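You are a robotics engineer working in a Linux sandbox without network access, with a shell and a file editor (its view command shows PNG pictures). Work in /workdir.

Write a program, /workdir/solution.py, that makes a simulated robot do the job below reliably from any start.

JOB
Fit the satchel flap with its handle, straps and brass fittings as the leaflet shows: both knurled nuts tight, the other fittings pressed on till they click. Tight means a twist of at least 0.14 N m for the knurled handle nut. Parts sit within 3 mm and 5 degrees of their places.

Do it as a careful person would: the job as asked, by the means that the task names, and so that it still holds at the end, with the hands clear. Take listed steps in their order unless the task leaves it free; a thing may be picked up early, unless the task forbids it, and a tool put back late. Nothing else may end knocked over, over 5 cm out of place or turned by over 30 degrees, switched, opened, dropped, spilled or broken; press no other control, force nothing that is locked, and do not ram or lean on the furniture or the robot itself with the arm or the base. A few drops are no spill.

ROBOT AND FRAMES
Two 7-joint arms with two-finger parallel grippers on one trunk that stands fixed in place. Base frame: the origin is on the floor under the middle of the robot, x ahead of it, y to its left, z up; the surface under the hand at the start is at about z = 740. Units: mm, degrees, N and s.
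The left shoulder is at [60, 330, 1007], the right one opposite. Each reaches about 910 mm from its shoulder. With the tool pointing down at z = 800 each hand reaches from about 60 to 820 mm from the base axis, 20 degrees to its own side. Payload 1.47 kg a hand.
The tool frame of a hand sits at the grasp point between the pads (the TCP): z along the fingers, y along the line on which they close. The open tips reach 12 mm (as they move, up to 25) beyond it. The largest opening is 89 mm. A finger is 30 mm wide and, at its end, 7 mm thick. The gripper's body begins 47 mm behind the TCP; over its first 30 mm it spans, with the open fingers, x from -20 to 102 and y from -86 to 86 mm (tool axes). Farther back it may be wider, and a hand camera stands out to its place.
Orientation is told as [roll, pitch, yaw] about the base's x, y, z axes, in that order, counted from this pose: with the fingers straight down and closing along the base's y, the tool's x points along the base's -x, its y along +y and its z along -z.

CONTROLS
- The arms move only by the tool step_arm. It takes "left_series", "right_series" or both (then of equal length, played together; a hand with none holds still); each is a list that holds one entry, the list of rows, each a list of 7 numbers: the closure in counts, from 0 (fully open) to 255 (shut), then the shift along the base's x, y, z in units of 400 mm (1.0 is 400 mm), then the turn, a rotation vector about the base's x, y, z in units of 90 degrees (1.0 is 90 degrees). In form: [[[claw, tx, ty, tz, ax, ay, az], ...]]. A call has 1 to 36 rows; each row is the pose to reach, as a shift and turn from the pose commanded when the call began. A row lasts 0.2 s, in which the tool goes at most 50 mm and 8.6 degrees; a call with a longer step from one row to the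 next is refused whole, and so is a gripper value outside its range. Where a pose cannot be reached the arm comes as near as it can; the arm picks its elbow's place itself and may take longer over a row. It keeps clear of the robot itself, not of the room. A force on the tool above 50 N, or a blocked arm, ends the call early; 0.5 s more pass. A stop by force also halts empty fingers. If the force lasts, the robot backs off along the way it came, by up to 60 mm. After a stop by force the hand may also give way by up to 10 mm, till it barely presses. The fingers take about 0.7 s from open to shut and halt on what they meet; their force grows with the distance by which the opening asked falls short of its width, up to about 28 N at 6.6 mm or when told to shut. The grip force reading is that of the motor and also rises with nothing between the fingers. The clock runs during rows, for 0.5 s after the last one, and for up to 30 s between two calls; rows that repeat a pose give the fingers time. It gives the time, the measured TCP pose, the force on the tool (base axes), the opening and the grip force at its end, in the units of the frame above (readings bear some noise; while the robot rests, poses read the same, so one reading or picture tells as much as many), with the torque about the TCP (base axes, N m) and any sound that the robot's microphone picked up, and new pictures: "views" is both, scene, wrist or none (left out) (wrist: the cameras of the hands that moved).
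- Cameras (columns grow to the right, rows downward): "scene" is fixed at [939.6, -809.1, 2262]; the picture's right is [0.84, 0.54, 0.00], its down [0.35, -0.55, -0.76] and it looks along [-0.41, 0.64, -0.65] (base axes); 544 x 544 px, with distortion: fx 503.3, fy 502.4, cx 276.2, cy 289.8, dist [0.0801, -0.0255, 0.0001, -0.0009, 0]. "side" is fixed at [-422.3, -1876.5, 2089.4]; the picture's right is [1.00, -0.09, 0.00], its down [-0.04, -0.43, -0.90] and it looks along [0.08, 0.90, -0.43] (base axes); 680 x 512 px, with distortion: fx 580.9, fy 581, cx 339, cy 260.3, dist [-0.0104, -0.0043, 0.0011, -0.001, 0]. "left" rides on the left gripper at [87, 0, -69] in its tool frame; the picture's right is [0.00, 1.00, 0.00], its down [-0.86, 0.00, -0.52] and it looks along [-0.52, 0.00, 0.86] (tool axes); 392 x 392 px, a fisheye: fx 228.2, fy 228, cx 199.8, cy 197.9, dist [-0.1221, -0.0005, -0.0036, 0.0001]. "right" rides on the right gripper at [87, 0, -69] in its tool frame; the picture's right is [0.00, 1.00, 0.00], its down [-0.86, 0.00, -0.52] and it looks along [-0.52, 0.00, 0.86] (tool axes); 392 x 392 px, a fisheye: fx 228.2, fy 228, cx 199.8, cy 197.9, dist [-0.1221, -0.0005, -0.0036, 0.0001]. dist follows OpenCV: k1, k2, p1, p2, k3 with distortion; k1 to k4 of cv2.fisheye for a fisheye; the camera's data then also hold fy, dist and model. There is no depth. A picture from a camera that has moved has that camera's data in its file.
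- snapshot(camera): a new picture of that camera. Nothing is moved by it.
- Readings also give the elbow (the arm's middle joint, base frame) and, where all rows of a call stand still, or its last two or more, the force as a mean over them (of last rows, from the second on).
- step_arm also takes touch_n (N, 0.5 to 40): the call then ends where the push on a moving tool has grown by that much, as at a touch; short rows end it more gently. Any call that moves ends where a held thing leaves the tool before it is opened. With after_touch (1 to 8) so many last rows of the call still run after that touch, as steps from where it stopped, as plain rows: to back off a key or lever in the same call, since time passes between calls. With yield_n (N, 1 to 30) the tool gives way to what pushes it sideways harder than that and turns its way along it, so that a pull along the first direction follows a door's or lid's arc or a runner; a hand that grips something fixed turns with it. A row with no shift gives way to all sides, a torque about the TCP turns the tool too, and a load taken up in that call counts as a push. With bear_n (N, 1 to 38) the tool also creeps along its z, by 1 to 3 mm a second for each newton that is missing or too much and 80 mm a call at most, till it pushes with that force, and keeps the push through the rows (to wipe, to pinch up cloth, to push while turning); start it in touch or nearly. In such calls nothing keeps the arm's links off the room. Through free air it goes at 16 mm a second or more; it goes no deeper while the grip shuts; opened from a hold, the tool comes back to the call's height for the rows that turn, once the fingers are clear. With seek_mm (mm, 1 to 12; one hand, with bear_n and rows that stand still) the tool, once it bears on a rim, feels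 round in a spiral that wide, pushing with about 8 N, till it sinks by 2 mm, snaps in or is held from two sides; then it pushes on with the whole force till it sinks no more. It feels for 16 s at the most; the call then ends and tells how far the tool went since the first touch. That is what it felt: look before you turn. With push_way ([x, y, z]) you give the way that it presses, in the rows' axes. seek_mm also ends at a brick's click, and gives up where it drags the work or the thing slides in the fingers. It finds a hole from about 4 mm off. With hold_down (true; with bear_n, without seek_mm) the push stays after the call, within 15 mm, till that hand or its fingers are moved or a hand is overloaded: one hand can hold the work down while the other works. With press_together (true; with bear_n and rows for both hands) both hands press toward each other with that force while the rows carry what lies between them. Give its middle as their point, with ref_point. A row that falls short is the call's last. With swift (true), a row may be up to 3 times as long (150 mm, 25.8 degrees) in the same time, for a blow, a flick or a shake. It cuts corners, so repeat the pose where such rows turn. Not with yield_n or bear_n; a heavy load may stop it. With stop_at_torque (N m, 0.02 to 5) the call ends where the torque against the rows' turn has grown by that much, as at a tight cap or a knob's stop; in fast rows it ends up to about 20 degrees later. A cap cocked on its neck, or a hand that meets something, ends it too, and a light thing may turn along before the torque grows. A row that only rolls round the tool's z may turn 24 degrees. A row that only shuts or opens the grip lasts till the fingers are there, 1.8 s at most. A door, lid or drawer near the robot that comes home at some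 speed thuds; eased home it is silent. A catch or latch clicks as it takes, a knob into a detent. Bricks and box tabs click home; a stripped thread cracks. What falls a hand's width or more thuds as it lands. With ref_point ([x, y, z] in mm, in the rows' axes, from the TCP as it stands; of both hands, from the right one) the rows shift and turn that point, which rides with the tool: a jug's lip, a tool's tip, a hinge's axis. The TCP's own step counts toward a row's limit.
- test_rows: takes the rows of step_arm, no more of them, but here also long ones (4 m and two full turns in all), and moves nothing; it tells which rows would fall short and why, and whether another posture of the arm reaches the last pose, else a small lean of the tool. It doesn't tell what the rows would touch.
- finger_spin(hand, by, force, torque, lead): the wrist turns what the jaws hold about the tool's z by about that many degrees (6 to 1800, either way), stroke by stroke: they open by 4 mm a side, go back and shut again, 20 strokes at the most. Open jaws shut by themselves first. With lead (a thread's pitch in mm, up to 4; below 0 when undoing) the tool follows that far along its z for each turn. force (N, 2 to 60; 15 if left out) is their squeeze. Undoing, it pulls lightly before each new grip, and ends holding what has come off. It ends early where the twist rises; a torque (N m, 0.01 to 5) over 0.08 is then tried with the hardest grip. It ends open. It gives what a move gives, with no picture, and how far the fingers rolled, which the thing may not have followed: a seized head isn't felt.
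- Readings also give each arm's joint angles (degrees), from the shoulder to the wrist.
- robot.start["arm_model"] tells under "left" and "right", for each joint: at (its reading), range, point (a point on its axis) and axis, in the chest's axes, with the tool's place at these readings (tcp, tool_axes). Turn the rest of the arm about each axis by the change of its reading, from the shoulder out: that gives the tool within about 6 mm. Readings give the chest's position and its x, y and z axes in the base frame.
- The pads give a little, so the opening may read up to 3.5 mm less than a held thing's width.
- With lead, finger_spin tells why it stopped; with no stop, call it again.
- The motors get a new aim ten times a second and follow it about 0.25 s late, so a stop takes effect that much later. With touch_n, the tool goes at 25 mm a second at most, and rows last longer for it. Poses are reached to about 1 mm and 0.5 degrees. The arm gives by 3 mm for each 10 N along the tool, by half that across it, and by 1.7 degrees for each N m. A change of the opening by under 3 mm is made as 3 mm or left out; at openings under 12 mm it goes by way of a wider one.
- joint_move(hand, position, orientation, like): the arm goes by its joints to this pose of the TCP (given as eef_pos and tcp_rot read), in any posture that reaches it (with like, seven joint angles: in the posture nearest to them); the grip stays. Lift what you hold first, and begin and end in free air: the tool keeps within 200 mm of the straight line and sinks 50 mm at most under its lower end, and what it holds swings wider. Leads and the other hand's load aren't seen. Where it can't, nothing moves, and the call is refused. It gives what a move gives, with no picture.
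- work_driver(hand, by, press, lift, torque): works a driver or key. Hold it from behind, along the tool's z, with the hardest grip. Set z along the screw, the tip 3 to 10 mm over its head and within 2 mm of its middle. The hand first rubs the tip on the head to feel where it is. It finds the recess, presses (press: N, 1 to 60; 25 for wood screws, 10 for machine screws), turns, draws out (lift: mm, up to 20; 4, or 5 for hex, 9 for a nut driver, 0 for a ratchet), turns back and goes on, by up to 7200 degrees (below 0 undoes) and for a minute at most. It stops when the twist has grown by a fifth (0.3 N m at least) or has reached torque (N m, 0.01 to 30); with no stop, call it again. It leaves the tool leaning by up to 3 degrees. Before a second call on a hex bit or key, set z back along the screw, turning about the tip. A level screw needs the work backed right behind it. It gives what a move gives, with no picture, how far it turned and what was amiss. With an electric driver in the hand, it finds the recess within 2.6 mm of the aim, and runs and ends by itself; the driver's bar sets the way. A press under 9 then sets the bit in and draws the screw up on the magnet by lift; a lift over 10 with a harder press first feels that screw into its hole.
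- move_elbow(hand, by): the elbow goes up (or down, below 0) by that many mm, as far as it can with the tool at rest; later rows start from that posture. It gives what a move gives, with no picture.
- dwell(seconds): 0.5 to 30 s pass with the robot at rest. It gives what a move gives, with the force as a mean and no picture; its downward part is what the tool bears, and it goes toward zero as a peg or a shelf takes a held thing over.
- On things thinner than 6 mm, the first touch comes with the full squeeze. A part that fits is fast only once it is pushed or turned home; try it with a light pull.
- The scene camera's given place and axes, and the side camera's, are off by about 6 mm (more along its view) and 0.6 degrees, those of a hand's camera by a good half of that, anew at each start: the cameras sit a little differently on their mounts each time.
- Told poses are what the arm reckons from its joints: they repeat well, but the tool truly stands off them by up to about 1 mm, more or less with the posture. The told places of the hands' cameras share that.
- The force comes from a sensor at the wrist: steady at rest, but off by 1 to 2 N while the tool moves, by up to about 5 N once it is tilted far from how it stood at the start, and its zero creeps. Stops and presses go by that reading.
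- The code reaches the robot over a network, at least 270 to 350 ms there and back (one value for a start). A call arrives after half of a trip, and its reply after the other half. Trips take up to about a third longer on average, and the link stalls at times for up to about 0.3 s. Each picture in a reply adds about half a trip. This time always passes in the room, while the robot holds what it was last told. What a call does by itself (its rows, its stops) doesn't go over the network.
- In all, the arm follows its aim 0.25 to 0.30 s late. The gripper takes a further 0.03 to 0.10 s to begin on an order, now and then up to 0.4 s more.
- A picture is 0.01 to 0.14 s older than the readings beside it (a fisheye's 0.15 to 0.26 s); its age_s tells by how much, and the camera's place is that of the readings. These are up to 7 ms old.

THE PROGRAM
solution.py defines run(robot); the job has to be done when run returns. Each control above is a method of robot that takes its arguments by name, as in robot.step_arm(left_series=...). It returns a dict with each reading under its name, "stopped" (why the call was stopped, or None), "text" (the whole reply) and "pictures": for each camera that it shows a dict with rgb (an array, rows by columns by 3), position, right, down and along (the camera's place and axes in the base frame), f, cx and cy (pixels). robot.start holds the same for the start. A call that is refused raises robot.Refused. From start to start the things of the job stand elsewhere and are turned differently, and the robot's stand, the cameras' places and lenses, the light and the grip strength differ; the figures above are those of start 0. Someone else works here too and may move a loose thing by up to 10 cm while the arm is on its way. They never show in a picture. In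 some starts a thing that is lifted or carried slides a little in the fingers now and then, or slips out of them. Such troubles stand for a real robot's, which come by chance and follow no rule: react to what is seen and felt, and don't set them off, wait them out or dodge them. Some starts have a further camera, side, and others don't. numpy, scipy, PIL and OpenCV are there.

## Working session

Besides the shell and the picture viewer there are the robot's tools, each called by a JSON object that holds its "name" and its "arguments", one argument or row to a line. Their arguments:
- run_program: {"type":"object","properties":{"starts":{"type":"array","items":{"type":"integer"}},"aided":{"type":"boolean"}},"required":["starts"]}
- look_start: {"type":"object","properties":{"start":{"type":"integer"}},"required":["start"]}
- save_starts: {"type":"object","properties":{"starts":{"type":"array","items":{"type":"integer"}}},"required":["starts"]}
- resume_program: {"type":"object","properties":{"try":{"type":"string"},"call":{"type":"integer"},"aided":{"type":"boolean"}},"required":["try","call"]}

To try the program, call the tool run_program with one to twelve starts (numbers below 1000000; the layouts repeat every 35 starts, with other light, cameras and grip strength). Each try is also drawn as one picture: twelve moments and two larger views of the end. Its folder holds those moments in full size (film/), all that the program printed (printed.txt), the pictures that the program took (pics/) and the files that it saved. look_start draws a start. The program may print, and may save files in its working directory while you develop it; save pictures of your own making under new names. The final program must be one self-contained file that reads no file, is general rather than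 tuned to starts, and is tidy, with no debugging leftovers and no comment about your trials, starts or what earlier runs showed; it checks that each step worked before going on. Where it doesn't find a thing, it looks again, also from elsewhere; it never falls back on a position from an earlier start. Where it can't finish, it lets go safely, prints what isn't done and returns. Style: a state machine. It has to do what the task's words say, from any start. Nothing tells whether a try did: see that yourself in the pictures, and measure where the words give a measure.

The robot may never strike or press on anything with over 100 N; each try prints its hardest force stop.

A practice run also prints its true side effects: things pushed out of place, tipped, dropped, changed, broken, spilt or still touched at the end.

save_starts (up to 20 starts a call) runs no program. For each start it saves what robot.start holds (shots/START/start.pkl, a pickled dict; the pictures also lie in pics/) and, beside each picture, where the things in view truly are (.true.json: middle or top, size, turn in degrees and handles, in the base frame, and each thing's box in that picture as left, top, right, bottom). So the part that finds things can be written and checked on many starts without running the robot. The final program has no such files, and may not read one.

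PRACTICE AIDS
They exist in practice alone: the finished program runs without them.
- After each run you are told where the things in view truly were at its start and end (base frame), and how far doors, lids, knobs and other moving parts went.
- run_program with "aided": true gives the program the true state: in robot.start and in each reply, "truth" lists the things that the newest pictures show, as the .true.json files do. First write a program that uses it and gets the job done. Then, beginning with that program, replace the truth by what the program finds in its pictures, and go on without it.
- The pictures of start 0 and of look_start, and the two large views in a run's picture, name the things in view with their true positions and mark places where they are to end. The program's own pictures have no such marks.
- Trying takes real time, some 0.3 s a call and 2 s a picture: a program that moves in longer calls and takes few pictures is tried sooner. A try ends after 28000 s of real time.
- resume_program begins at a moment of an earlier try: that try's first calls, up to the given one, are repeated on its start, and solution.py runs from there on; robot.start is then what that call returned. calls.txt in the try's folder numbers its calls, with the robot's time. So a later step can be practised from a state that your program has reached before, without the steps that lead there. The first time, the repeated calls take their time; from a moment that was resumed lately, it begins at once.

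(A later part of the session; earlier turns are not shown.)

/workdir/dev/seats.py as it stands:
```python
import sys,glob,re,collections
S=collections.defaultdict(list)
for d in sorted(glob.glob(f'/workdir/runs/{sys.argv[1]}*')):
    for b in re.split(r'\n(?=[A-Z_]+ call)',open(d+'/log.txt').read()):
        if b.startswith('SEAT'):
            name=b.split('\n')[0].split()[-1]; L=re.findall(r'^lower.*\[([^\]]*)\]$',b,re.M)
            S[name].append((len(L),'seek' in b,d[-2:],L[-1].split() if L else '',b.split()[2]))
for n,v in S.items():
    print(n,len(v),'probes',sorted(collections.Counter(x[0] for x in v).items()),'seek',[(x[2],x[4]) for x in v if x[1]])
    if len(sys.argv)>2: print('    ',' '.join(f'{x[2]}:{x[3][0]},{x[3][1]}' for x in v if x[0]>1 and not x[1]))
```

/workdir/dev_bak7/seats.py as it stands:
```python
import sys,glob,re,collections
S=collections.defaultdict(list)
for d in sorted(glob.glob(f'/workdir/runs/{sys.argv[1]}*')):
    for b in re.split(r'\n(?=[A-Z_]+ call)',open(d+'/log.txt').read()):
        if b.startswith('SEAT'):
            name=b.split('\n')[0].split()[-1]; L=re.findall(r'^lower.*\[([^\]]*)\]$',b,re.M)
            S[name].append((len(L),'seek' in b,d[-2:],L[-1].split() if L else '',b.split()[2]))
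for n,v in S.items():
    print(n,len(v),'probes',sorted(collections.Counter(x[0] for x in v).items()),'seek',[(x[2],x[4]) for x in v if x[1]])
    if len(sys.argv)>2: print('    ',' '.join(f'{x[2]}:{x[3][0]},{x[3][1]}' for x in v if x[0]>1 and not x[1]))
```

```bash
cd /workdir; head -280 dev/p8_job.py
```

```text
# ---------------------------------------------------------------- the job

class State(enum.Enum):
    PREPARE = enum.auto()
    SURVEY = enum.auto()
    CALIBRATE = enum.auto()
    LIST_PARTS = enum.auto()
    DRAW_FLAP = enum.auto()
    CHOOSE = enum.auto()
    SEARCH = enum.auto()
    INSPECT = enum.auto()
    APPROACH = enum.auto()
    DRAG = enum.auto()
    PICK = enum.auto()
    SET_DOWN = enum.auto()
    ALIGN = enum.auto()
    SEAT = enum.auto()
    SCREW = enum.auto()
    SNAP = enum.auto()
    VERIFY = enum.auto()
    RECOVER = enum.auto()
    FINISH = enum.auto()
    END = enum.auto()


class Job:
    """The state machine: each state is a method that returns the next state."""
    PATIENCE = 15       # setbacks allowed for one step
    PROBES = 10         # further tries at putting a part on its posts
    NUT_REACH = 704.0   # greatest distance from the shoulder at which a nut can be turned
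    NUT_TORQUE = 0.2    # N m; well above the 0.14 that is asked

    def __init__(self, robot):
        self.robot = robot
        self.left, self.right = Arm(robot, 'left'), Arm(robot, 'right')
        self.arm, self.bench, self.views = self.left, None, []
        self.todo, self.setbacks, self.ferries = list(PLACES), 0, 0
        self.thing, self.move, self.stroke = None, None, None
        self.hold = None        # the held part's pose, counted from the tool
        self.load = None        # points of the held part, in the tool's axes
        self.top = UP           # where its top points, in the tool's axes
        self.propped = 1        # on which side of the fingers it leant on something, if so
        self.seated = False     # whether the part has gone onto its posts
        self.fast = False       # whether it has clicked or got tight
        self.flap_moved = False

    def run(self):
        state = State.PREPARE
        while state is not State.END:
            try:
                state = getattr(self, state.name.lower())()
            except (Trouble, self.robot.Refused) as trouble:
                print(f'{state.name.lower()}: {trouble}')
                self.setbacks += 1
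                state = State.END if state is State.FINISH else State.RECOVER
        for place in self.todo:
            print(f'not done: {place.shape.name}')

    # ---- steps that several states share

    @property
    def place(self):
        return self.todo[0]

    @property
    def target(self):
        return self.bench.pose_of(self.place)

    def planner(self):
        return Planner(self.bench, self.thing, self.setbacks)

    def travel(self, goal, **options):
        way = self.planner().route(self.arm, goal, self.load)
        if not self.arm.can_follow(way):
            self.arm.stuck = True
            raise Trouble(f'the {self.arm.hand} arm cannot get there from its posture')
        self.arm.go(way, **options)

    def look(self, stance):
        self.travel(stance, rest=2, views='wrist')
        return self.bench.shade(self.arm.view())

    def look_down(self, point):
        """A picture from high above a point, or from as near to there as the arm comes."""
        if self.arm.follow(self.overhead(point), rest=2, views='wrist'):
            raise Trouble(self.arm.reply['stopped'])
        return self.arm.view()

    def overhead(self, point, z=1040.0):
        """A stance from which the camera looks down on a point. It keeps the wrist well ahead of the shoulder,
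        the more so at the robot's flank, so that the elbow stays tucked in."""
        arm, point = self.arm, np.r_[point[:2], TABLE]
        way, distance = arm.outward(point), apart(point, arm.shoulder)
        wrist = max(np.interp(-arm.side * way, (-30, 0, 20), (430, 510, 550)), distance - 157)
        pitch = np.interp(distance - wrist, (-138, 157), (0, 30))
        radius = wrist + 247 * np.sin(np.radians(pitch))
        return arm.within_reach(np.r_[(arm.shoulder + radius * heading(way))[:2], z, way, pitch, 0], 5)

    def use(self, arm):
        """Puts the other arm out of the way, and mends the posture of this one."""
        if arm is not self.arm:
            self.retire(self.arm.parking)
            self.arm = arm
            arm.straighten(arm.hub)
        elif arm.leaning or arm.stuck:
            self.retire(arm.hub)

    def retire(self, stance):
        """Brings the hand up into free air, and from there to a stance in a good posture."""
        self.arm.follow(self.planner().route(self.arm, self.arm.hub) if self.bench else self.arm.hub)
        self.arm.straighten(stance)

    def find_flap(self):
        """The flap's rough pose, from pictures taken with an empty hand, clear of the tallest things."""
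        self.use(self.left)
        self.left.ask_opening(89)
        points, found = [(560, 270), (680, 300), (480, 100), (640, 500)], []
        if self.bench:
            points.insert(0, self.bench.flap)
            self.travel(self.overhead(self.bench.flap))
        for point in points:
            views = [self.look_down(point)]
            found += [judge(views, FLAP, pose) for pose in spot(views, FLAP, (200, -200), (1000, 700), TABLE, 3)]
            score, flap = max(found, key=lambda match: match[0], default=(0, None))
            if score > FLAP.sure + 0.1:
                break
        if score < FLAP.sure:
            raise Trouble('the flap is not to be seen')
        self.flap_moved = False
        return flap

    def watch_flap(self, stance):
        """Takes the flap's exact pose from a close picture, and returns the picture."""
        view = self.look(stance)
        near = fit_stitches([view], self.bench.flap, (2, 2, 0.5))
        far = fit_stitches([view], self.bench.flap, (8, 8, 2), reaches=(24, 12, 6, 3, 2))
        flap, _, agreeing = far if far[2] > near[2] + 12 else near
        note('  flap', flap.round(1), agreeing)
        self.flap_moved = agreeing < 18
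        if self.flap_moved:
            raise Trouble('the flap is not where it was')
        self.bench.flap = flap
        return view

    def close_on(self, shape, stance, leeway=2.5, wider=0.0):
        """Feels down to a stance and shuts the fingers on a part."""
        arm, width = self.arm, shape.width + wider
        if arm.follow([raised(stance, 24), stance], step=5, touch_n=4):
            if arm.stance[2] > stance[2] + leeway:
                raise Trouble(f'the fingers met something above the {shape.name}')
            arm.go(raised(arm.stance, 1.2))
        arm.grip(0)
        note('  grip', arm.opening, (arm.stance - arm.unwound(stance)).round(1))
        if not max(width - leeway, 2.5) < arm.opening < width + min(leeway, 10):
            raise Trouble(f'the fingers did not close on the {shape.name}')

    def stance_holding(self, pose):
        """The stance that brings the held part to a pose."""
        facing = pose[3] - self.hold[3]
        return np.r_[pose[:3] - carry((0, 0, 0, facing), self.hold[:3]), facing, self.move.grasp.pitch, 0]

    def held_pose(self):
        return compose(self.arm.stance[:4], self.hold)

    def load_at(self, pose):
        return (carry(pose, underside(self.thing.shape)) - self.arm.stance[:3]) @ self.arm.axes

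    def release(self, gap=8):
        self.thing.pose, self.thing.top = self.held_pose(), self.arm.axes @ self.top
        self.hold = self.load = None
        self.arm.grip(max(self.thing.shape.width, self.arm.opening) + gap)

    # ---- getting to know the bench

    def prepare(self):
        self.right.straighten(self.right.parking)
        self.left.straighten(self.left.hub)
        return State.SURVEY

    def survey(self):
        self.thing = None
        flap = self.find_flap()
        self.bench = self.bench or Bench(flap)
        self.bench.flap, self.views = flap, [self.left.view()]
        elsewhere = 45 * heading(130 * self.setbacks)[:2] * (self.setbacks > 0)
        for offset in ((30, 300), (-130, 170), (50, 30), (50, -230), (50, -460), (-170, -460), (-170, -220)):
            self.views.append(self.look_down(flap[:2] + offset + elsewhere))
        self.bench.find_leaflets(self.views)
        if not self.bench.leaflets:
            raise Trouble('the leaflet is not to be seen')
        near = np.r_[flap[:2] - (150, 40) + elsewhere, 940, self.left.outward(flap) - 110, 0, 0]
        self.views.append(self.look(self.left.within_reach(near, 5, 0)))
        return State.CALIBRATE

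    def calibrate(self):
        """Finds the camera's colour cast, and from the flap's stitches how it sits on its mount. The left one
        sees them from four sides and so gives the flap's pose too; the right one goes by that pose."""
        arm, flap = self.arm, self.bench.flap
        way = arm.outward(flap)
        if arm is self.left:
            stances = [np.r_[flap[:2] - 25 * heading(way)[:2], z, way + swing, pitch, 0]
                       for swing, z, pitch in ((0, 900, 25), (-110, 835, 0), (0, 835, 0), (110, 835, 0))]
        else:
            pitch = np.interp(apart(flap, arm.shoulder), (600, 850), (15, 45))
            stances = [np.r_[flap[:2] - 25 * heading(way)[:2], 880, way, pitch, 0]]
        views = [self.look(arm.within_reach(stance, 5, 0)) for stance in stances]
        doubt = (8, 8, 2) if arm is self.left else (0.3, 0.3, 0.1)
        flap, mount, agreeing = fit_stitches(views, flap, doubt, arm.mount, (10, 6, 3, 2))
        note('  mount', mount.round(2), flap.round(1), agreeing)
        if agreeing < 50 * len(views) - 25:
            raise Trouble("the flap's stitches do not show")
        self.bench.flap, arm.mount, arm.balance = flap, mount, arm.balance * mat_balance(views[0], flap)
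        return State.LIST_PARTS if arm is self.left else State.APPROACH

    def list_parts(self):
        for view in self.views:
            view.remount(self.left.mount)
            view.rebalance(self.left.balance)
        self.bench.find_leaflets(self.views)
        self.bench.find_parts([self.bench.shade(view) for view in self.views], self.todo)
        return State.CHOOSE

    def beyond_reach(self):
        """By how much the flap lies too far off for the nuts that are still to be turned."""
        return max([apart(self.bench.pose_of(place), self.left.shoulder) - self.NUT_REACH
                    for place in self.todo if place.shape is NUT], default=0)

    def draw_flap(self):
        """Draws the flap nearer by the two pins in its middle."""
        arm, bench = self.left, self.bench
        self.use(arm)
        grasp = min(map(Grasp, FLAP.sides), key=lambda grasp: arm.winding(holding(FLAP, bench.flap, grasp)))
        arm.ask_opening(open_for(FLAP))
        self.watch_flap(drawn_back(holding(FLAP, bench.flap, grasp), 60))
        self.close_on(FLAP, holding(FLAP, bench.flap, grasp))
        bench.flap = bench.flap - (1.1 * self.beyond_reach() + 4, 0, 0, 0)
        arm.go(np.r_[holding(FLAP, bench.flap, grasp)[:2], arm.stance[2:]], step=5)
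        arm.grip(open_for(FLAP))
        self.watch_flap(drawn_back(arm.stance, 60))
        return State.CHOOSE

    # ---- fetching a part

    def choose(self):
        self.thing, self.seated, self.fast = None, False, False
        if not self.todo:
            return State.FINISH
        if self.beyond_reach() > 2:
            return State.DRAW_FLAP
        things = [thing for thing in self.bench.loose if thing.shape.upright is self.place.shape]
        if not things:
            raise Trouble(f'no {self.place.shape.name} is to be seen')
        self.thing = min(things, key=lambda thing: (not thing.stray, apart(thing.pose, self.left.shoulder)))
        return State.APPROACH

    def search(self):
        """Looks from higher up, and from either side, for a part that is not where it was."""
        self.use(self.left)
        self.left.ask_opening(89)
        for offset in ((0, 0), (-40, -110), (40, 110)):
            if self.bench.recognise(self.look(self.overhead(self.thing.pose[:2] + offset, 930)), self.thing):
                return State.APPROACH
        return State.SURVEY

    def inspect(self):
        """Tells from three sides how a stray brass part lies."""
        thing = self.thing
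        self.use(self.left)
        self.left.ask_opening(89)
        views = [self.look(stance) for stance in self.planner().portraits(self.left)]
        (thing.shape, thing.pose), thing.stray = fit_posture(views, thing.shape, thing.pose, thing.top), False
        note('  posture', thing.shape.tip, thing.pose.round(1))
        return State.APPROACH

    def approach(self):
        """Plans how to take the part, and looks at it from just above that grasp."""
        thing, arms = self.thing, (self.left, self.right)
        for _ in range(4):
```

```bash
cd /workdir; tail -n +281 dev/p8_job.py; cat dev/z_dev.py
```

```text
            planner, before = self.planner(), copy.copy(thing)
            if planner.portraits(self.left) is not None:
                return State.INSPECT
            self.move = planner.move(arms, self.target)
            if not self.move:
                raise Trouble(f'the {thing.shape.name} is out of reach')
            self.use(self.move.arm)
            if not self.arm.mount.any():
                return State.CALIBRATE
            self.arm.ask_opening(open_for(thing.shape, self.move.grasp))
            view = self.look(drawn_back(planner.taking(self.move.grasp), 60))
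            if not (thing.shape.tip and thing.shape.lumps or self.bench.recognise(view, thing)):
                raise Trouble(f'the {thing.shape.name} is not where it was')
            if thing.shape is before.shape and np.abs(thing.pose - before.pose).max() < (4 if planner.perched else 9):
                return State.PICK if planner.way_out(self.arm, self.move.grasp) is None else State.DRAG
        raise Trouble(f'the {thing.shape.name} does not stay where it is seen')

    def drag(self):
        """Drags a strip clear of what hems it in, with the fingertips on it."""
        arm, way = self.arm, self.planner().way_out(self.arm, self.move.grasp)
        arm.grip(TIPS_APART)
        self.travel(raised(way[0], 15))
        arm.follow(raised(way[0], -3), step=3, touch_n=3)
        arm.send(np.linspace(0, way[-1] - way[0], 16)[1:], bear_n=4, push_way=[0, 0, -1])
        arm.go(raised(arm.stance, 20), step=8)
        self.thing.pose[:2] += (way[-1] - way[0])[:2]
        self.count_ferry()
        return State.SEARCH

    def count_ferry(self):
        self.ferries += 1
        if self.ferries > self.PATIENCE:
            raise Trouble(f'the {self.thing.shape.name} does not come to lie well')

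    def pick(self):
        arm, thing, grasp, planner = self.arm, self.thing, self.move.grasp, self.planner()
        unloaded = arm.read('ft_force')[2]
        self.close_on(thing.shape, planner.taking(grasp), 25 if thing.stray and self.move.ferry else 2.5, grasp.wider)
        if arm.opening < thing.shape.width - 2.5 and planner.room_between(arm.stance[None], arm.opening)[0] < -3:
            raise Trouble('the fingers may have closed on a post or a rail')
        pose = on_table(thing.pose) if thing.stray else thing.pose
        self.hold = np.r_[relative(arm.stance, pose)[:3] * (1, bool(grasp.roll), 1), -grasp.side - thing.shape.grip[3]]
        self.load, self.top = self.load_at(self.held_pose()), thing.shape.top(pose[3]) @ arm.axes
        if thing.shape.tip:
            self.load = np.vstack([self.load, self.load_at(raised(self.held_pose(), thing.shape.height))])
        self.propped = planner.propped_side(arm.stance)
        if thing.stray and FLAP.covers(self.bench.flap, thing.pose):
            self.try_lifting(unloaded)
        return State.SET_DOWN if self.move.ferry else State.ALIGN

    def try_lifting(self, unloaded):
        """Makes sure that the flap does not come up with what the fingers hold."""
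        arm, stance = self.arm, self.arm.stance
        arm.go(raised(stance, 6), rest=3)
        note('  weight', unloaded - arm.read('ft_force')[2])
        if unloaded - arm.read('ft_force')[2] > 2:
            arm.go(stance)
            self.release()
            self.seated = apart(self.thing.pose, self.target) < 15
            raise Trouble(f'what was taken for the {self.thing.shape.name} holds fast to the flap')

    def set_down(self):
        """Leaves the part on a bare spot. A tipped one is turned on the way, and topples the rest by itself;
        so does a strip that leant on something and has come to stand on its edge between the fingers."""
        arm, thing, move, shape = self.arm, self.thing, self.move, self.thing.shape
        self.travel(holding(shape, move.goal, move.ferry))
        arm.follow(raised(arm.stance, -self.planner().room_under(arm, self.load)), step=3, touch_n=3.5)
        note('  down', arm.stance.round(1), arm.read('ft_force'), arm.opening)
        if shape in RACKED and arm.opening < 10 and not move.ferry.roll:
            self.load = self.load_at(on_table(self.held_pose()))
            self.plan_set_down(move.grasp._replace(roll=50 * self.propped))
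            return State.SET_DOWN
        self.release(open_for(shape) - shape.width)
        arm.go(arm.within_reach(drawn_back(raised(arm.stance, 0 if move.ferry.roll else 10), 36)), step=10)
        thing.pose = move.goal.copy()
        thing.stray = bool(move.ferry != move.grasp or shape.tip or thing.stray and shape.lumps)
        self.count_ferry()
        return State.SURVEY if self.flap_moved else State.SEARCH if thing.stray else State.APPROACH

    def plan_set_down(self, leaving):
        goal = self.planner().free_spot(self.arm, self.move.grasp, leaving, self.left, self.target)
        self.move = self.move._replace(goal=self.thing.pose if goal is None else goal, ferry=leaving)

    # ---- fitting a part

    def goal(self):
        """The part's place, turned as the plan has it."""
        target, period = self.target, self.thing.shape.period
        return np.r_[target[:3], target[3] + np.round((self.move.goal[3] - target[3]) / period) * period
                     if period else self.move.goal[3]]

    def gap(self):
        """How far the held part is above its place."""
        return self.held_pose()[2] - self.target[2]

    def align(self):
        """Carries the part over its place, and sees where the flap is and how the part sits in the fingers."""
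        arm, shape = self.arm, self.thing.shape
        if shape is NUT:
            self.stroke = self.planner().stroke(arm, self.target)
            self.move.goal[3] = self.stroke[0] + self.hold[3]
        view = self.watch_flap(self.stance_holding(self.goal()))
        seen, score = fit_edges([view], shape, self.held_pose(), (5, 1, 0, 1 if shape in RACKED else 0))
        slide = relative(arm.stance, seen) - self.hold
        note('held', shape.name, np.r_[slide[:3], wrap(slide[3])].round(2), round(score, 2))
        if abs(slide[0]) > (4.5 if shape in RACKED else 2.8) or score < shape.sure:
            raise Trouble(f'the {shape.name} has slid in the fingers')
        self.hold = self.hold + np.r_[slide[:3], wrap(slide[3])]
        return State.SEAT

    def seat(self):
        """Lowers the part onto its posts. Where it perches on their tips, it is lifted and tried a little aside,
        where they are then likeliest to be. As a last resort the hand feels round for them."""
        arm, shape, stance = self.arm, self.thing.shape, self.stance_holding(self.goal())
        entry, clicks = self.place.entry, arm.clicks
        spots = grid(stance - 3, stance + 3, 0.2, stance[2]).reshape(-1, 3)
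        odds = np.exp(-apart(spots, stance[:3] - shape.glare * heading(stance[3])) ** 2 / 1.2)
        for lift in [0] + [2.5] * self.PROBES:
            aim = np.r_[spots[odds.argmax()], stance[3:]]
            arm.go(raised(aim, self.gap() + lift))
            arm.follow([raised(aim, self.gap() - 1), raised(aim, -1.5)], step=2.5, touch_n=5 if shape in LEATHER else 3)
            note('lower', (arm.stance - arm.unwound(stance)).round(1), arm.read('ft_force'), local(stance[:4], arm.stance[:3])[:2].round(1))
            if self.gap() < entry:
                break
            odds *= 1 - 0.9 * np.exp(-(apart(spots, arm.stance) / 0.7) ** 4)
        else:
            arm.feel_for_hole()
            note('seek', (arm.stance - arm.unwound(stance)).round(1), arm.read('ft_force'))
        if shape is NUT and self.gap() < 2:
            self.top = -UP @ arm.axes
            raise Trouble('the nut slides down without meeting the thread: it is upside down')
        self.fast = arm.clicks > clicks
        self.seated = self.fast or self.gap() < entry
        if not self.seated:
            raise Trouble(f'the {shape.name} does not go on its posts')
        if shape in LEATHER:
            self.release()
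        return State.VERIFY if shape in LEATHER else State.SCREW if shape is NUT else State.SNAP

    def screw(self):
        """Runs the nut down, stroke by stroke, and tightens it slowly once it binds."""
        arm, (high, low), pose = self.arm, self.stroke, self.held_pose()
        arm.follow(list(map(self.stance_holding, turned(pose, np.linspace(0, low - high, 24)))), stop_at_torque=0.14)
        lowest = np.r_[pose[:2], holding(NUT, self.target, Grasp(0))[2], high, 0, 0]
        turns, binds, self.hold = 0.0, False, np.r_[0, 0, self.hold[2:]]
        while not self.fast:
            turns += max(high - arm.stance[3], 30) / 360
            note('stroke', round(turns, 2), arm.read('ft_force'), arm.read('wrist_torque'), arm.stance.round(1), bool(binds))
            if turns > 11:
                raise Trouble('the nut does not get tight')
            arm.grip(NUT.width + 8)
            if arm.spin(high - arm.stance[3], 23, stop_at_torque=0.2):
                raise Trouble('the open fingers caught on something beside the nut')
            arm.go(raised(lowest, max(7 - 1.1 * turns, 0)))
            arm.grip(0)
            if abs(arm.opening - NUT.width) > 2.5:
                raise Trouble('the nut has come off its post')
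            if binds:
                self.fast = 'torque' in (arm.spin(max(low - high, -105), 3, stop_at_torque=self.NUT_TORQUE) or '')
                note('tight', self.fast, arm.read('wrist_torque'), round(high - arm.stance[3]))
            binds = not binds and arm.spin(low - high, 20, stop_at_torque=0.08)
        self.release()
        return State.VERIFY

    def snap(self):
        """Presses with rising force till the part clicks, and eases off before letting go."""
        arm, load, clicks = self.arm, 0, self.arm.clicks
        for force in (7, 14, 21, 28):
            if not self.fast:
                arm.bear(force, load)
                load, self.fast = force, arm.clicks > clicks
        arm.bear(1, load)
        note('press', self.fast, round(self.gap(), 1))
        self.release()
        self.fast |= arm.clicks > clicks
        if not self.fast:
            raise Trouble(f'the {self.thing.shape.name} did not click')
        return State.VERIFY

    def verify(self):
        """Looks whether the part sits at its place. One that does but is not yet fast is taken hold of again."""
        arm, thing, shape = self.arm, self.thing, self.thing.shape
        arm.go(raised(arm.stance, 25), step=8)
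        arm.ask_opening(open_for(shape) + 10)
        view = self.watch_flap(drawn_back(holding(shape, self.goal(), self.move.grasp), 60))
        proud = 0 if self.fast or shape in LEATHER else self.place.entry / 3
        seen, score = fit_edges([view], shape, raised(self.goal(), proud), (5, 5, 0, 5))
        note('verify', shape.name, relative(self.goal(), seen).round(1), round(score, 2))
        shows = score > 0.3 and coverage(view, shape, seen) > (0.8 if shape is HANDLE else 0.4)
        if not self.fast and not (shows and np.abs(relative(self.goal(), seen)).max() < 2.8):
            self.seated = False
            raise Trouble(f'the {shape.name} does not sit at its place')
        if not self.fast and shape not in LEATHER:
            arm.ask_opening(shape.width + 8)
            self.close_on(shape, raised(holding(shape, self.goal(), self.move.grasp), 1.5), 4)
            self.hold = relative(arm.stance, self.goal()) * (1, 0, 1, 0) - (0, 0, 0, self.move.grasp.side)
            return State.SCREW if shape is NUT else State.SNAP
        self.bench.loose.remove(thing)
        self.bench.fitted.append(self.todo.pop(0))
        self.setbacks = self.ferries = 0
        return State.CHOOSE

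    # ---- setbacks, and the end

    def recover(self):
        """Gets the hand clear, and decides how to go on."""
        arm, thing = self.arm, self.thing
        if self.setbacks > self.PATIENCE + 2 * (self.hold is not None):
            return State.FINISH
        if self.hold is None:
            arm.grip(min(arm.opening + 8, 89))
        elif self.seated:
            self.release()
        else:
            arm.grip(0)
            if arm.opening < 2.5:
                self.release()
                self.seated = not self.move.ferry and apart(thing.pose, self.target) < 5
        arm.follow(arm.within_reach(raised(arm.stance, 25)), step=8)
        if thing is None:
            return State.SURVEY
        if self.seated:
            if self.flap_moved:
                self.bench.flap = self.find_flap()
            return State.VERIFY
        thing.stray = True
        if self.hold is not None:
            self.load = np.vstack([self.load, self.load - 6 * UP @ arm.axes])
            self.plan_set_down(self.move.ferry or self.move.grasp)
            return State.SET_DOWN
        if self.setbacks % 4 and not self.flap_moved:
            return State.SEARCH
        self.bench.suspects.append(thing.pose)
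        return State.SURVEY

    def finish(self):
        """Lets go of what is still held, low over what lies under it, and takes the hand away."""
        if self.hold is not None:
            self.arm.follow(raised(self.arm.stance, TABLE - self.held_pose()[2]), step=4, touch_n=3.5)
            self.release()
        if self.arm.opening < 60:
            self.arm.grip(self.arm.opening + 8)
        self.retire(self.arm.parking)
        return State.END


def run(robot):
    Job(robot).run()


import pickle, time, os, glob, zlib, io, traceback
np.set_printoptions(suppress=True, linewidth=200)
LOG = open('log.txt', 'w'); KEEP = []; JOB = [None]; T0 = time.time(); CHARTS = {}
SHAPES = {(s.name, s.tip): s for s in LARGEST_FIRST + TIPPED + (FLAP, LEAFLET)}
def note(*a): print(*a, file=LOG, flush=True)
_view = Arm.view
def view(self):
    v = _view(self); j = JOB[0]
    k = dict(pic=self.reply['pictures'][self.hand], tcp=self.read('eef_pos'), axes=self.axes, opening=self.opening, mount=self.mount.copy(), balance=self.balance,
             state=j.now, hand=self.hand, truth=self.reply.get('truth'), hold=None if j.hold is None else j.hold.copy(), flap=j.bench and j.bench.flap.copy(),
             thing=j.thing and (j.thing.shape.name, j.thing.pose.copy(), j.thing.shape.tip), place=len(PLACES) - len(j.todo), leaflets=j.bench and j.bench.leaflets, call=j.robot.n)
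    pickle.dump(k, open('views.pkl', 'ab')); KEEP.append(0); v.index = len(KEEP) - 1
    T = [t for t in k['truth'] or [] if j.thing and t['name'] == j.thing.shape.name and j.now not in ('survey', 'calibrate')]
    c = T and (j.held_pose() if j.hold is not None else j.thing.pose)
    t = T and min(T, key=lambda t: apart(t['centre'], c))
    if T and apart(t['centre'], c) < (150 if j.thing.shape.upright is not CAP else 25):
        note(f'  view {v.index} true', (np.array(t['centre'][:2]) - c[:2]).round(1), 'z', t['foot_top_z'][0], round(c[2], 1), 'yaw', t['yaw'], round(wrap(c[3]), 1), 'tilt', t['tilt'])
    else: note(f'  view {v.index}')
    return v
Arm.view = view
class Counted:
    def __init__(s, robot): s.r = robot; s.n = 0; s.t = 0
    def __getattr__(s, name):
        f = getattr(s.r, name)
        if name in ('start', 'Refused'): return f
        def g(*a, **k):
            o = f(*a, **k); s.n += 1; s.t = o.get('time', s.t)
            extra = [l for l in o['text'].splitlines() if l.startswith(('heard', 'stopped', 'seek', 'felt')) and 'changed by as much' not in l and 'torque grew' not in l]
            if extra: note('   !', s.n, extra)
            if 'left_joint angles' in o: print(s.n, JOB[0].now, *o['left_joint angles'], *o['right_joint angles'], file=open('joints.txt', 'a'))
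            return o
        return g
def fk(q, M):
    R = np.eye(3); t = np.zeros(3); P = []; A = []
    for k in range(7):
        p = np.array(M['point'][k]); a = np.array(M['axis'][k]); P.append(R @ p + t); A.append(R @ a)
        r = turn(a * (q[k] - M['at'][k])); t = R @ (p - r @ p) + t; R = R @ r
    c = np.array([0, 0, 1007.]); return R @ M['tcp'] + t + c, R @ np.array(M['tool_axes']).T, np.array(P) + c, np.array(A)
_send = Arm.send; MODEL = pickle.load(open('/workdir/shots/18/start.pkl', 'rb'))['arm_model']['left']
def send(self, rows, **o):
    j = JOB[0]
    if self.hand == 'left' and j.bench and np.abs(rows[-1]).max() > 20:
        q = self.read('joint angles'); f = j.bench.flap; worst = (999,)
        for row in rows:
            for it in range(2):
                p, R, P, A = fk(q, MODEL); J = np.vstack([np.cross(A, p - P).T / 1000, A.T])
                e = np.r_[(self.aim + row[:3] - p) / 1000, np.radians(rotvec_of(turn(row[3:]) @ self.aim_axes @ R.T))]
                q = q + np.degrees(J.T @ np.linalg.solve(J @ J.T + 1e-6 * np.eye(6), e))
            c = P[3] + A[3] * 105; d = np.array([c[0] - (f[0] - 550), f[1] + 270 - c[1]])
            worst = min(worst, (round((np.linalg.norm(np.maximum(d, 0)) if d.max() > 0 else d.max()) - 35), q[:3].round().tolist(), p.round().tolist()))
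        if worst[0] < 25: note('   GAP', j.robot.n + 1, *worst)
    return _send(self, rows, **o)
Arm.send = send
class Pk(pickle.Pickler):
    def persistent_id(s, o):
        if isinstance(o, Shape): return ('shape', (o.name, o.tip))
        if isinstance(o, Arm): return ('arm', o.hand)
        if isinstance(o, State): return ('state', o.name)
        if isinstance(o, (Place, Move, Grasp)): return (type(o).__name__, tuple(o))
        if isinstance(o, (Thing, Bench)): return (type(o).__name__, id(o), dict(o.__dict__))
        if isinstance(o, np.ndarray) and o.size > 50000:
            key = zlib.adler32(np.ascontiguousarray(o))
            if key not in CHARTS:
                CHARTS[key] = f'chart{len(CHARTS)}.npz'; np.savez_compressed(CHARTS[key], a=o)
            return ('chart', CHARTS[key])
def snapshot(j, name):
    d = {k: v for k, v in j.__dict__.items() if k not in ('robot', 'views', 'prepare')}
    arms = [{k: v for k, v in a.__dict__.items() if k not in ('robot', 'reply')} for a in (j.left, j.right)]
    b = io.BytesIO(); Pk(b).dump((name, d, arms)); pickle.dump((j.robot.n, b.getvalue()), open('snaps.pkl', 'ab'))
def restore(j, run, call):
    seen = {}
    class Un(pickle.Unpickler):
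        def persistent_load(s, p):
            if p[0] == 'shape': return SHAPES[p[1] if isinstance(p[1], tuple) else (p[1], 0)]
            if p[0] == 'arm': return getattr(j, p[1])
            if p[0] == 'state': return State[p[1]]
            if p[0] == 'chart': return np.load(f'/workdir/runs/{run}/{p[1]}')['a']
            if p[0] in ('Place', 'Move', 'Grasp'): return globals()[p[0]](*p[1])
            o = seen.setdefault(p[1], object.__new__(globals()[p[0]])); o.__dict__.update(p[2]); return o
    f = open(f'/workdir/runs/{run}/snaps.pkl', 'rb'); got = None
    while True:
        try: n, b = pickle.load(f)
        except EOFError: break
        if n == call: got = b
    name, d, arms = Un(io.BytesIO(got)).load(); j.__dict__.update(d)
    for a, v in zip((j.left, j.right), arms): a.__dict__.update(v)
    j.robot.n = call
    return name
def wrap_state(name):
    f = getattr(Job, name)
    def g(self):
        self.now = name; note(f'{name.upper()} call {self.robot.n} t {self.robot.t:.0f} real {time.time()-T0:.0f}', self.thing.shape.name if self.thing else '')
        snapshot(self, name)
        try: r = f(self)
        except Exception as e:
            note('   TROUBLE', repr(e) if isinstance(e, Trouble) else traceback.format_exc()); raise
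        if name == 'list_parts': note('  parts', ' '.join(f'{t.shape.name.split()[-1]}({t.pose[0]:.0f},{t.pose[1]:.0f},{t.pose[2]:.0f}):{t.score:.2f}' for t in self.bench.loose), self.bench.flap.round(1), self.left.mount.round(2))
        if name == 'approach' and self.move and self.thing: note('  move', round(self.move.cost), self.move.arm.hand, *np.round(self.move.grasp), f'ferry{self.move.ferry.pitch} tip{self.thing.shape.tip}' if self.move.ferry else '', self.move.goal.round(), self.thing.pose.round(1), 'J', self.arm.read('joint angles')[:3].round())
        return r
    setattr(Job, name, g)
for s_ in State:
    if s_ is not State.END: wrap_state(s_.name.lower())
def run(robot):
    global white_balance
    resumed = robot.start['time'] > 0.5
    if resumed:
        white_balance = lambda rgb: None
        robot.start['pictures'] = {'left': {'rgb': 0}, 'right': {'rgb': 0}}
    j = JOB[0] = Job(Counted(robot)); j.now = ''
    if resumed:
        robot.start['pictures'] = {}
        first = restore(j, *RESUME)
        if 'experiment' in globals(): return experiment(j)
        j.prepare = lambda: State[first.upper()]
    elif 'experiment' in globals():
        j.prepare(); j.survey(); j.calibrate(); j.list_parts(); snapshot(j, 'choose'); return experiment(j)
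    import resource
    j.run()
    note('END', j.robot.n, j.robot.t, round(time.time() - T0), 'todo', len(j.todo), 'cpu', round(time.process_time()), 'MB', resource.getrusage(0).ru_maxrss // 1024)
```

```bash
cd /workdir; grep -n -B22 -A12 "50 N" runs/052_start79/log.txt | cut -c1-220
```

```text
601-  bear 1 [409.3 228.3 771.3 -84.3   0.   -0. ] [ 0.  -0.4 -0.4] 9
602-press True 0.1
603-VERIFY call 646 t 1525 real 3064 name card frame
604-  view 110
605-  flap [414.4 228.1 740.  275.8] 138
606-verify name card frame [ 0.2 -0.1  0.  -0.1] 0.66
607-CHOOSE call 649 t 1529 real 3071 name card frame
608-APPROACH call 649 t 1529 real 3071 oval turn lock
609-  view 111
610-  seen 
611-  move 4 left 0.0 0.0 0.0 0.0 0.0 0.0  [343. 221. 745. 276.] [ 469.3 -146.1  740.     1.3] J [44. 39.  7.]
612-PICK call 651 t 1535 real 3078 oval turn lock
613-  grip 30.0 [ 0.2  0.5 -0.2 -0.1 -0.2 -0.1]
614-ALIGN call 653 t 1540 real 3085 oval turn lock
615-  view 112
616-  flap [414.4 227.9 740.  275.7] 69
617-held oval turn lock [-0.54 -0.1   0.    0.  ] 0.53
618-SEAT call 656 t 1550 real 3110 oval turn lock
619-lower [-0.1  0.6  1.4  0.3 -0.1 -0.2] [ 0.2 -0.3  0. ] [-0.6 -0. ]
620-SNAP call 658 t 1554 real 3118 oval turn lock
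621-  bear 7 [342.8 220.8 772.3 -84.1   0.1  -0. ] [-1.4 -0.9  6.8] 9
622-  bear 14 [342.8 220.7 772.2 -84.    0.1   0.2] [-1.8  0.2 14.4] 9
623:   ! 661 ['heard: snap', 'stopped in row 5 (left hand): the force on the tool passed its limit at 50 N (the readings are from after the stop); the commanded pose is now the measured one']
624-  bear 21 [341.8 221.6 770.2 -84.2   0.1   0.1] [-1.1  0.8  3.8] 10
625-   ! 662 ['heard: pop']
626-  bear 1 [346.6 219.8 770.2 -84.1   0.1   0.1] [ 0.   0.  -0.6] 10
627-press True -0.9
628-   ! 663 ['heard: snap']
629-VERIFY call 663 t 1563 real 3150 oval turn lock
630-  view 113
631-  flap [418.2 227.5 740.  276.2] 120
632-verify oval turn lock [-0.6  0.   0.  -1.2] 0.62
633-CHOOSE call 666 t 1567 real 3158 oval turn lock
634-FINISH call 666 t 1567 real 3158 
635-END 669 1574.1 3166 todo 0 cpu 226 MB 499
```

```bash
cd /workdir; grep -n -A60 "^ALIGN.*frame" runs/052_start70/log.txt | cut -c1-200 | head -120; grep -c "50 N" runs/04[0-9]*/log.txt runs/052*/log.txt | grep -v ":0"
```

```text
628:ALIGN call 657 t 1544 real 3056 name card frame
629-  view 115
630-  flap [681.7 315.8 740.  264.9] 58
631-held name card frame [-0.56 -0.1   0.    0.  ] 0.55
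632-SEAT call 661 t 1560 real 3092 name card frame
633-lower [ 0.5 -0.1  4.4 -0.1 -0.1 -0.1] [ 1.6 -0.9  1.2] [-0.1 -0.5]
634-lower [-0.5  0.5  4.5 -0.1 -0.1 -0.1] [ 1.8 -1.7  1.4] [0.4 0.5]
635-lower [ 0.  -0.8  4.5  0.4  0.3  0.2] [ 1.1 -0.8  1.7] [-0.8 -0.1]
636-lower [ 0.1  0.8  4.7 -0.  -0.1 -0.1] [ 1.7 -1.1  1.4] [ 0.8 -0.1]
637-lower [-0.8 -0.6  4.5 -0.1 -0.2 -0. ] [ 1.4 -1.5  1.4] [-0.7  0.7]
638-lower [ 1.6  0.4  4.6 -0.1  0.2  0.2] [ 1.7 -1.3  1.4] [ 0.5 -1.6]
639-lower [ 0.5  0.5  4.4 -0.1 -0.2 -0.1] [ 1.9 -1.2  1.2] [ 0.5 -0.5]
640-lower [-1.1  0.4  4.5 -0.   0.2  0.2] [ 1.8 -1.   1.5] [0.3 1.1]
641-lower [-0.2 -0.6  4.5 -0.  -0.2 -0.1] [ 1.7 -1.3  1. ] [-0.7  0.1]
642-lower [ 1.8 -0.5  4.4 -0.  -0.2 -0. ] [ 1.9 -1.3  1.9] [-0.4 -1.9]
643-lower [-0.6  1.6  4.7 -0.   0.1 -0.2] [ 1.9 -1.2  0.9] [1.5 0.7]
644-seek [-4.2  2.2  4.7  0.1  0.   0.1] [ 1.  -1.   0.6]
645-   TROUBLE Trouble('the name card frame does not go on its posts')
646-RECOVER call 685 t 1611 real 3234 name card frame
647-SET_DOWN call 687 t 1613 real 3239 name card frame
648-  down [516.2 -81.7 766.6 -80.   -0.   -0.1] [ 1.3 -1.5  1.2] 38.0
649-APPROACH call 693 t 1630 real 3269 name card frame
650-  view 116
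651-  seen 
652-  move 23 left 180.0 0.0 0.0 0.0 0.0 0.0  [677. 316. 745. 265.] [516.5 -82.  740.   99.7] J [26. 38. 21.]
653-PICK call 695 t 1633 real 3276 name card frame
654-  grip 38.0 [-0.1  0.2  0.1  0.3 -0.  -0.1]
655:ALIGN call 697 t 1638 real 3282 name card frame
656-  view 117
657-  flap [683.3 315.8 740.  264.8] 63
658-held name card frame [-0.76  0.06  0.    0.  ] 0.56
659-SEAT call 701 t 1652 real 3310 name card frame
660-lower [-0.2  0.1  4.5  0.1  0.  -0.3] [ 1.8 -1.   1.5] [0.1 0.2]
661-lower [ 1.  -0.3  4.1  0.1 -0.3  0.1] [ 1.5 -1.2  1.5] [-0.2 -1. ]
662-lower [ 0.3  0.5  4.2  0.1 -0.  -0.2] [ 1.7 -1.5  1.6] [ 0.6 -0.3]
663-lower [0.6 0.  4.3 0.1 0.1 0.5] [ 0.9 -1.5  1.6] [ 0.1 -0.6]
664-lower [-0.1 -1.4  4.5  0.1 -0.  -0.2] [ 2.  -1.3  1.4] [-1.4 -0. ]
665-lower [-0.7 -0.2  4.5  0.1 -0.  -0.2] [ 1.6 -1.3  1.3] [-0.2  0.7]
666-lower [-0.2  0.7  4.5 -0.   0.1  0.5] [ 1.5 -1.1  1.3] [0.7 0.2]
667-lower [ 0.3 -0.4  4.5  0.1 -0.  -0.2] [ 1.7 -1.4  1.5] [-0.3 -0.4]
668-lower [-1.   0.6  4.5 -0.  -0.1 -0.2] [ 1.7 -1.5  1.7] [0.6 1. ]
669-lower [ 1.   0.5  4.5 -0.   0.3  0.1] [ 1.3 -1.3  1.5] [ 0.6 -1. ]
670-lower [ 0.8  1.6  4.3 -0.  -0.1 -0.2] [ 1.8 -1.2  1.9] [ 1.7 -0.7]
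671-seek [-1.8 -0.4  5.   0.3 -0.1  0.1] [ 1.8 -1.3  1.1]
672-   TROUBLE Trouble('the name card frame does not go on its posts')
673-RECOVER call 725 t 1701 real 3468 name card frame
674-SET_DOWN call 727 t 1704 real 3472 name card frame
675-  down [529.8 -67.4 765.8 -60.1   0.   -0. ] [ 1.9 -1.1  1.9] 38.0
676-APPROACH call 733 t 1720 real 3503 name card frame
677-  view 118
678-  seen 
679-  move 20 left 180.0 0.0 0.0 0.0 0.0 0.0  [678. 316. 745. 265.] [529.9 -67.6 740.  119.8] J [26. 38. 18.]
680-PICK call 735 t 1722 real 3507 name card frame
681-  grip 38.0 [ 0.   0.8  0.   0.1  0.  -0. ]
682:ALIGN call 737 t 1728 real 3514 name card frame
683-  view 119
684-  flap [685.1 330.9 740.  264.9] 65
685-held name card frame [-1.06 -0.16  0.    0.  ] 0.57
686-SEAT call 741 t 1741 real 3546 name card frame
687-lower [ 0.1 -0.9  2.9 -0.2 -0.1 -0.2] [ 1.3 -1.7  0.9] [-0.9 -0.2]
688-lower [ 0.5  0.7  4.8 -0.2  0.3  0.1] [ 2.  -1.7  1.9] [ 0.7 -0.4]
689-lower [-0.  -0.7  1.3  0.3 -0.3  0.2] [ 2.4 -1.6  1.8] [-0.7 -0.1]
690-SNAP call 747 t 1750 real 3570 name card frame
691-  bear 7 [679.9 331.  771.9  85.2  -0.3  -0. ] [ 2.1 -2.2  6.7] 8
692-   ! 749 ['heard: snap']
693-  bear 14 [679.6 330.8 770.8  85.2  -0.3  -0.3] [ 2.5 -2.  13. ] 9
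694-  bear 1 [679.  331.4 770.8  85.1  -0.3  -0.1] [ 2.7 -2.4 -1.2] 9
695-press True 0.0
696-VERIFY call 751 t 1757 real 3590 name card frame
697-  view 120
698-  flap [683.9 331.6 740.  264.6] 127
699-verify name card frame [0.3 0.1 0.  0.5] 0.59
700-CHOOSE call 754 t 1762 real 3596 name card frame
701-APPROACH call 754 t 1762 real 3596 oval turn lock
702-  view 121
703-  seen 
704-  move 1 left 180.0 0.0 0.0 0.0 0.0 0.0  [612. 338. 745. 265.] [607.6  52.5 740.  109.4] J [12. 38. 19.]
705-PICK call 757 t 1770 real 3607 oval turn lock
706-  grip 29.9 [ 0.4 -0.4  0.3 -0.1 -0.3 -0. ]
707-   DROP oval turn lock 762 [  22.  -91.   20. -360.]
708-RECOVER call 762 t 1786 real 3638 oval turn lock
709-SEARCH call 765 t 1790 real 3643 oval turn lock
710-  view 122
711-  seen 
712-APPROACH call 767 t 1795 real 3649 oval turn lock
713-  view 123
714-  seen [(0, [555.0, 300.0, 740.0, -125.0], np.float64(0.72)), (0, [555.0, 300.0, 740.0, 55.0], np.float64(0.73))]
715-  move 39 left 180.0 0.0 2.0 0.0 0.0 0.0 ferry0 tip0 [516. 311. 740. 160.] [ 554.5  299.6  740.  -124.7] J [12. 16. -9.]
716-PICK call 769 t 1801 real 3658 oval turn lock
717-  grip 29.9 [ 0.1 -0.1  0.3 -0.2  0.1 -0. ]
718-SET_DOWN call 771 t 1806 real 3667 oval turn lock
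719-  down [518.3 309.9 769.9 -20.   -0.2  -0. ] [ 1.6 -1.1  1.6] 29.9
720-APPROACH call 776 t 1818 real 3691 oval turn lock
721-  view 124
722-  seen 
723-  move 9 left 180.0 0.0 0.0 0.0 0.0 0.0  [612. 338. 745. 265.] [516.5 310.7 740.  160.1] J [-0. 10.  3.]
724-PICK call 778 t 1820 real 3695 oval turn lock
725-  grip 29.9 [-0.1  0.1 -0.4 -0.1  0.  -0.2]
726-ALIGN call 780 t 1825 real 3700 oval turn lock
727-  view 125
728-  flap [684.1 331.7 740.  264.6] 47
729-held oval turn lock [-1.7  0.   0.   0. ] 0.61
730-SEAT call 783 t 1835 real 3711 oval turn lock
731-lower [ 0.6 -0.9  4.3 -0.2 -0.1 -0. ] [ 1.8 -1.5  1.1] [-0.8 -0.7]
732-lower [-0.2 -1.8  1.4  0.3  0.  -0. ] [ 2.2 -1.5  2.1] [-1.8  0. ]
733-SNAP call 787 t 1842 real 3720 oval turn lock
734-  bear 7 [612.2 338.3 772.2  84.9   0.   -0.4] [ 2.7 -2.6  6.9] 9
735-  bear 14 [612.4 338.3 772.1  84.9   0.   -0.5] [ 0.6 -2.4 13.9] 9
736-   ! 790 ['heard: snap']
737-  bear 21 [612.2 338.2 771.   84.9  -0.   -0.8] [ 0.6 -2.2 19.6] 10
738-  bear 1 [611.7 339.1 770.6  84.7   0.1  -0.4] [ 3.3 -2.  -1.5] 10
739-press True -0.3
740-VERIFY call 792 t 1851 real 3740 oval turn lock
741-  view 126
742-  flap [683.4 332.5 740.  264.4] 126
runs/044_start51/log.txt:1
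runs/052_start79/log.txt:1
```

```bash
cd /workdir; cat dev/seat2.py; python3 dev/seat2.py 052 048 047; python3 dev/seats.py 052; grep -n -B8 -A8 "50 N" runs/044_start51/log.txt | cut -c1-200; grep -c "pop" runs/*/log.txt | grep -v ":0"
```

```text
import sys,re,glob,collections,numpy as np
S=collections.defaultdict(list)
for d in sorted(sum((glob.glob(f'/workdir/runs/{a}_*') for a in sys.argv[1:]),[])):
    for b in re.split(r'\n(?=[A-Z_]+ call)',open(d+'/log.txt').read()):
        if b.startswith('SEAT'):
            L=[np.array(l.split(),float) for l in re.findall(r'^lower.*\[([^\]]*)\]$',b,re.M)]
            if L: S[b.split('\n')[0].split()[-1]].append((L,'seek' in b))
g=np.stack(np.meshgrid(np.arange(-3,3,.1),np.arange(-3,3,.1),indexing='ij'),-1)
for n,v in S.items():
    best=[]
    for r in (.5,.7,.9,1.2):
        lik=[]
        for L,seek in v:
            p=1
            for i,l in enumerate(L):
                h=.02+.93*np.exp(-(np.linalg.norm(g-l,axis=-1)/r)**4); p=p*(h if i==len(L)-1 and not seek else 1-h)
            lik.append(p)
        lik=np.array(lik)
        for s in (.25,.4,.6):
            for b in np.arange(-1.5,1,.1):
                pr=np.exp(-((g[...,0]-b)**2+g[...,1]**2)/2/s/s); pr/=pr.sum()
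                best.append((np.log((lik*pr).sum((1,2))).sum(),r,s,round(b,1)))
    best.sort(reverse=True); ok=[x[3] for x in best if x[0]>best[0][0]-1.5]
    print(n,len(v),'first',sum(len(L)==1 for L,_ in v),np.round(best[0],1),min(ok),max(ok))
bar 23 first 23 [-3.6  1.2  0.2 -0.1] -0.5 0.2
tab 46 first 41 [-15.4   1.2   0.2  -0.7] -0.8 -0.5
handle 34 first 28 [-27.4   1.2   0.4  -0.6] -0.8 -0.4
nut 43 first 43 [-5.   1.2  0.2 -0.4] -0.6 -0.2
strap 40 first 40 [-4.7  1.2  0.2  0. ] -0.3 0.2
cap 120 first 117 [-21.1   1.2   0.2  -0.9] -1.1 -0.8
keeper 40 first 31 [-29.6   0.9   0.2  -0.9] -1.0 -0.8
frame 22 first 12 [-36.    0.5   0.2  -0.1] -0.6 0.0
lock 20 first 12 [-20.4   0.7   0.2  -1.3] -1.5 -1.2
bar 8 probes [(1, 8)] seek []
tab 16 probes [(1, 16)] seek []
handle 8 probes [(1, 8)] seek []
nut 17 probes [(1, 17)] seek []
strap 16 probes [(1, 16)] seek []
cap 48 probes [(1, 48)] seek []
keeper 16 probes [(1, 13), (2, 2), (4, 1)] seek []
frame 10 probes [(1, 6), (2, 1), (3, 1), (11, 2)] seek [('70', '661'), ('70', '701')]
lock 8 probes [(1, 6), (2, 1), (3, 1)] seek []
92-PICK call 85 t 244 real 431 ring tab
93-  grip 24.0 [ 0.   0.5  1.6 -0.2  0.1 -0.1]
94-ALIGN call 87 t 250 real 433 ring tab
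95-  view 24 true [-1.3 -0. ] z 770.0 770.4 yaw -96.0 -95.5 tilt 2
96-  flap [670.8 287.5 740.  264.6] 73
97-held ring tab [-0.94 -0.3   0.   -0.08] 0.55
98-SEAT call 90 t 258 real 441 ring tab
99-lower [ 0.4 -0.1 15.6 -0.2 -0.1 -0.1] [-0.5  0.1  0.7]
100:   ! 93 ['stopped in row 6 (left hand): the force on the tool passed its limit at 50 N (the readings are from after the stop); the commanded pose is now the measured one']
101-seek [ 0.4  3.   1.4 -0.4  0.2 -0.6] [-0.4  0.1  0.5]
102-VERIFY call 94 t 269 real 452 ring tab
103-  view 25 true [-26.    1.6] z 749.0 750.4 yaw -99.0 -95.8 tilt 0
104-  flap [667.2 292.4 740.  261.4] 35
105-verify ring tab [ 3.1  2.3  0.  -0.7] 0.31
106-   TROUBLE Trouble('the ring tab does not sit at its place')
107-RECOVER call 97 t 274 real 456 ring tab
108-SEARCH call 99 t 277 real 457 ring tab
runs/035_start4/log.txt:1
runs/052_start79/log.txt:1
```

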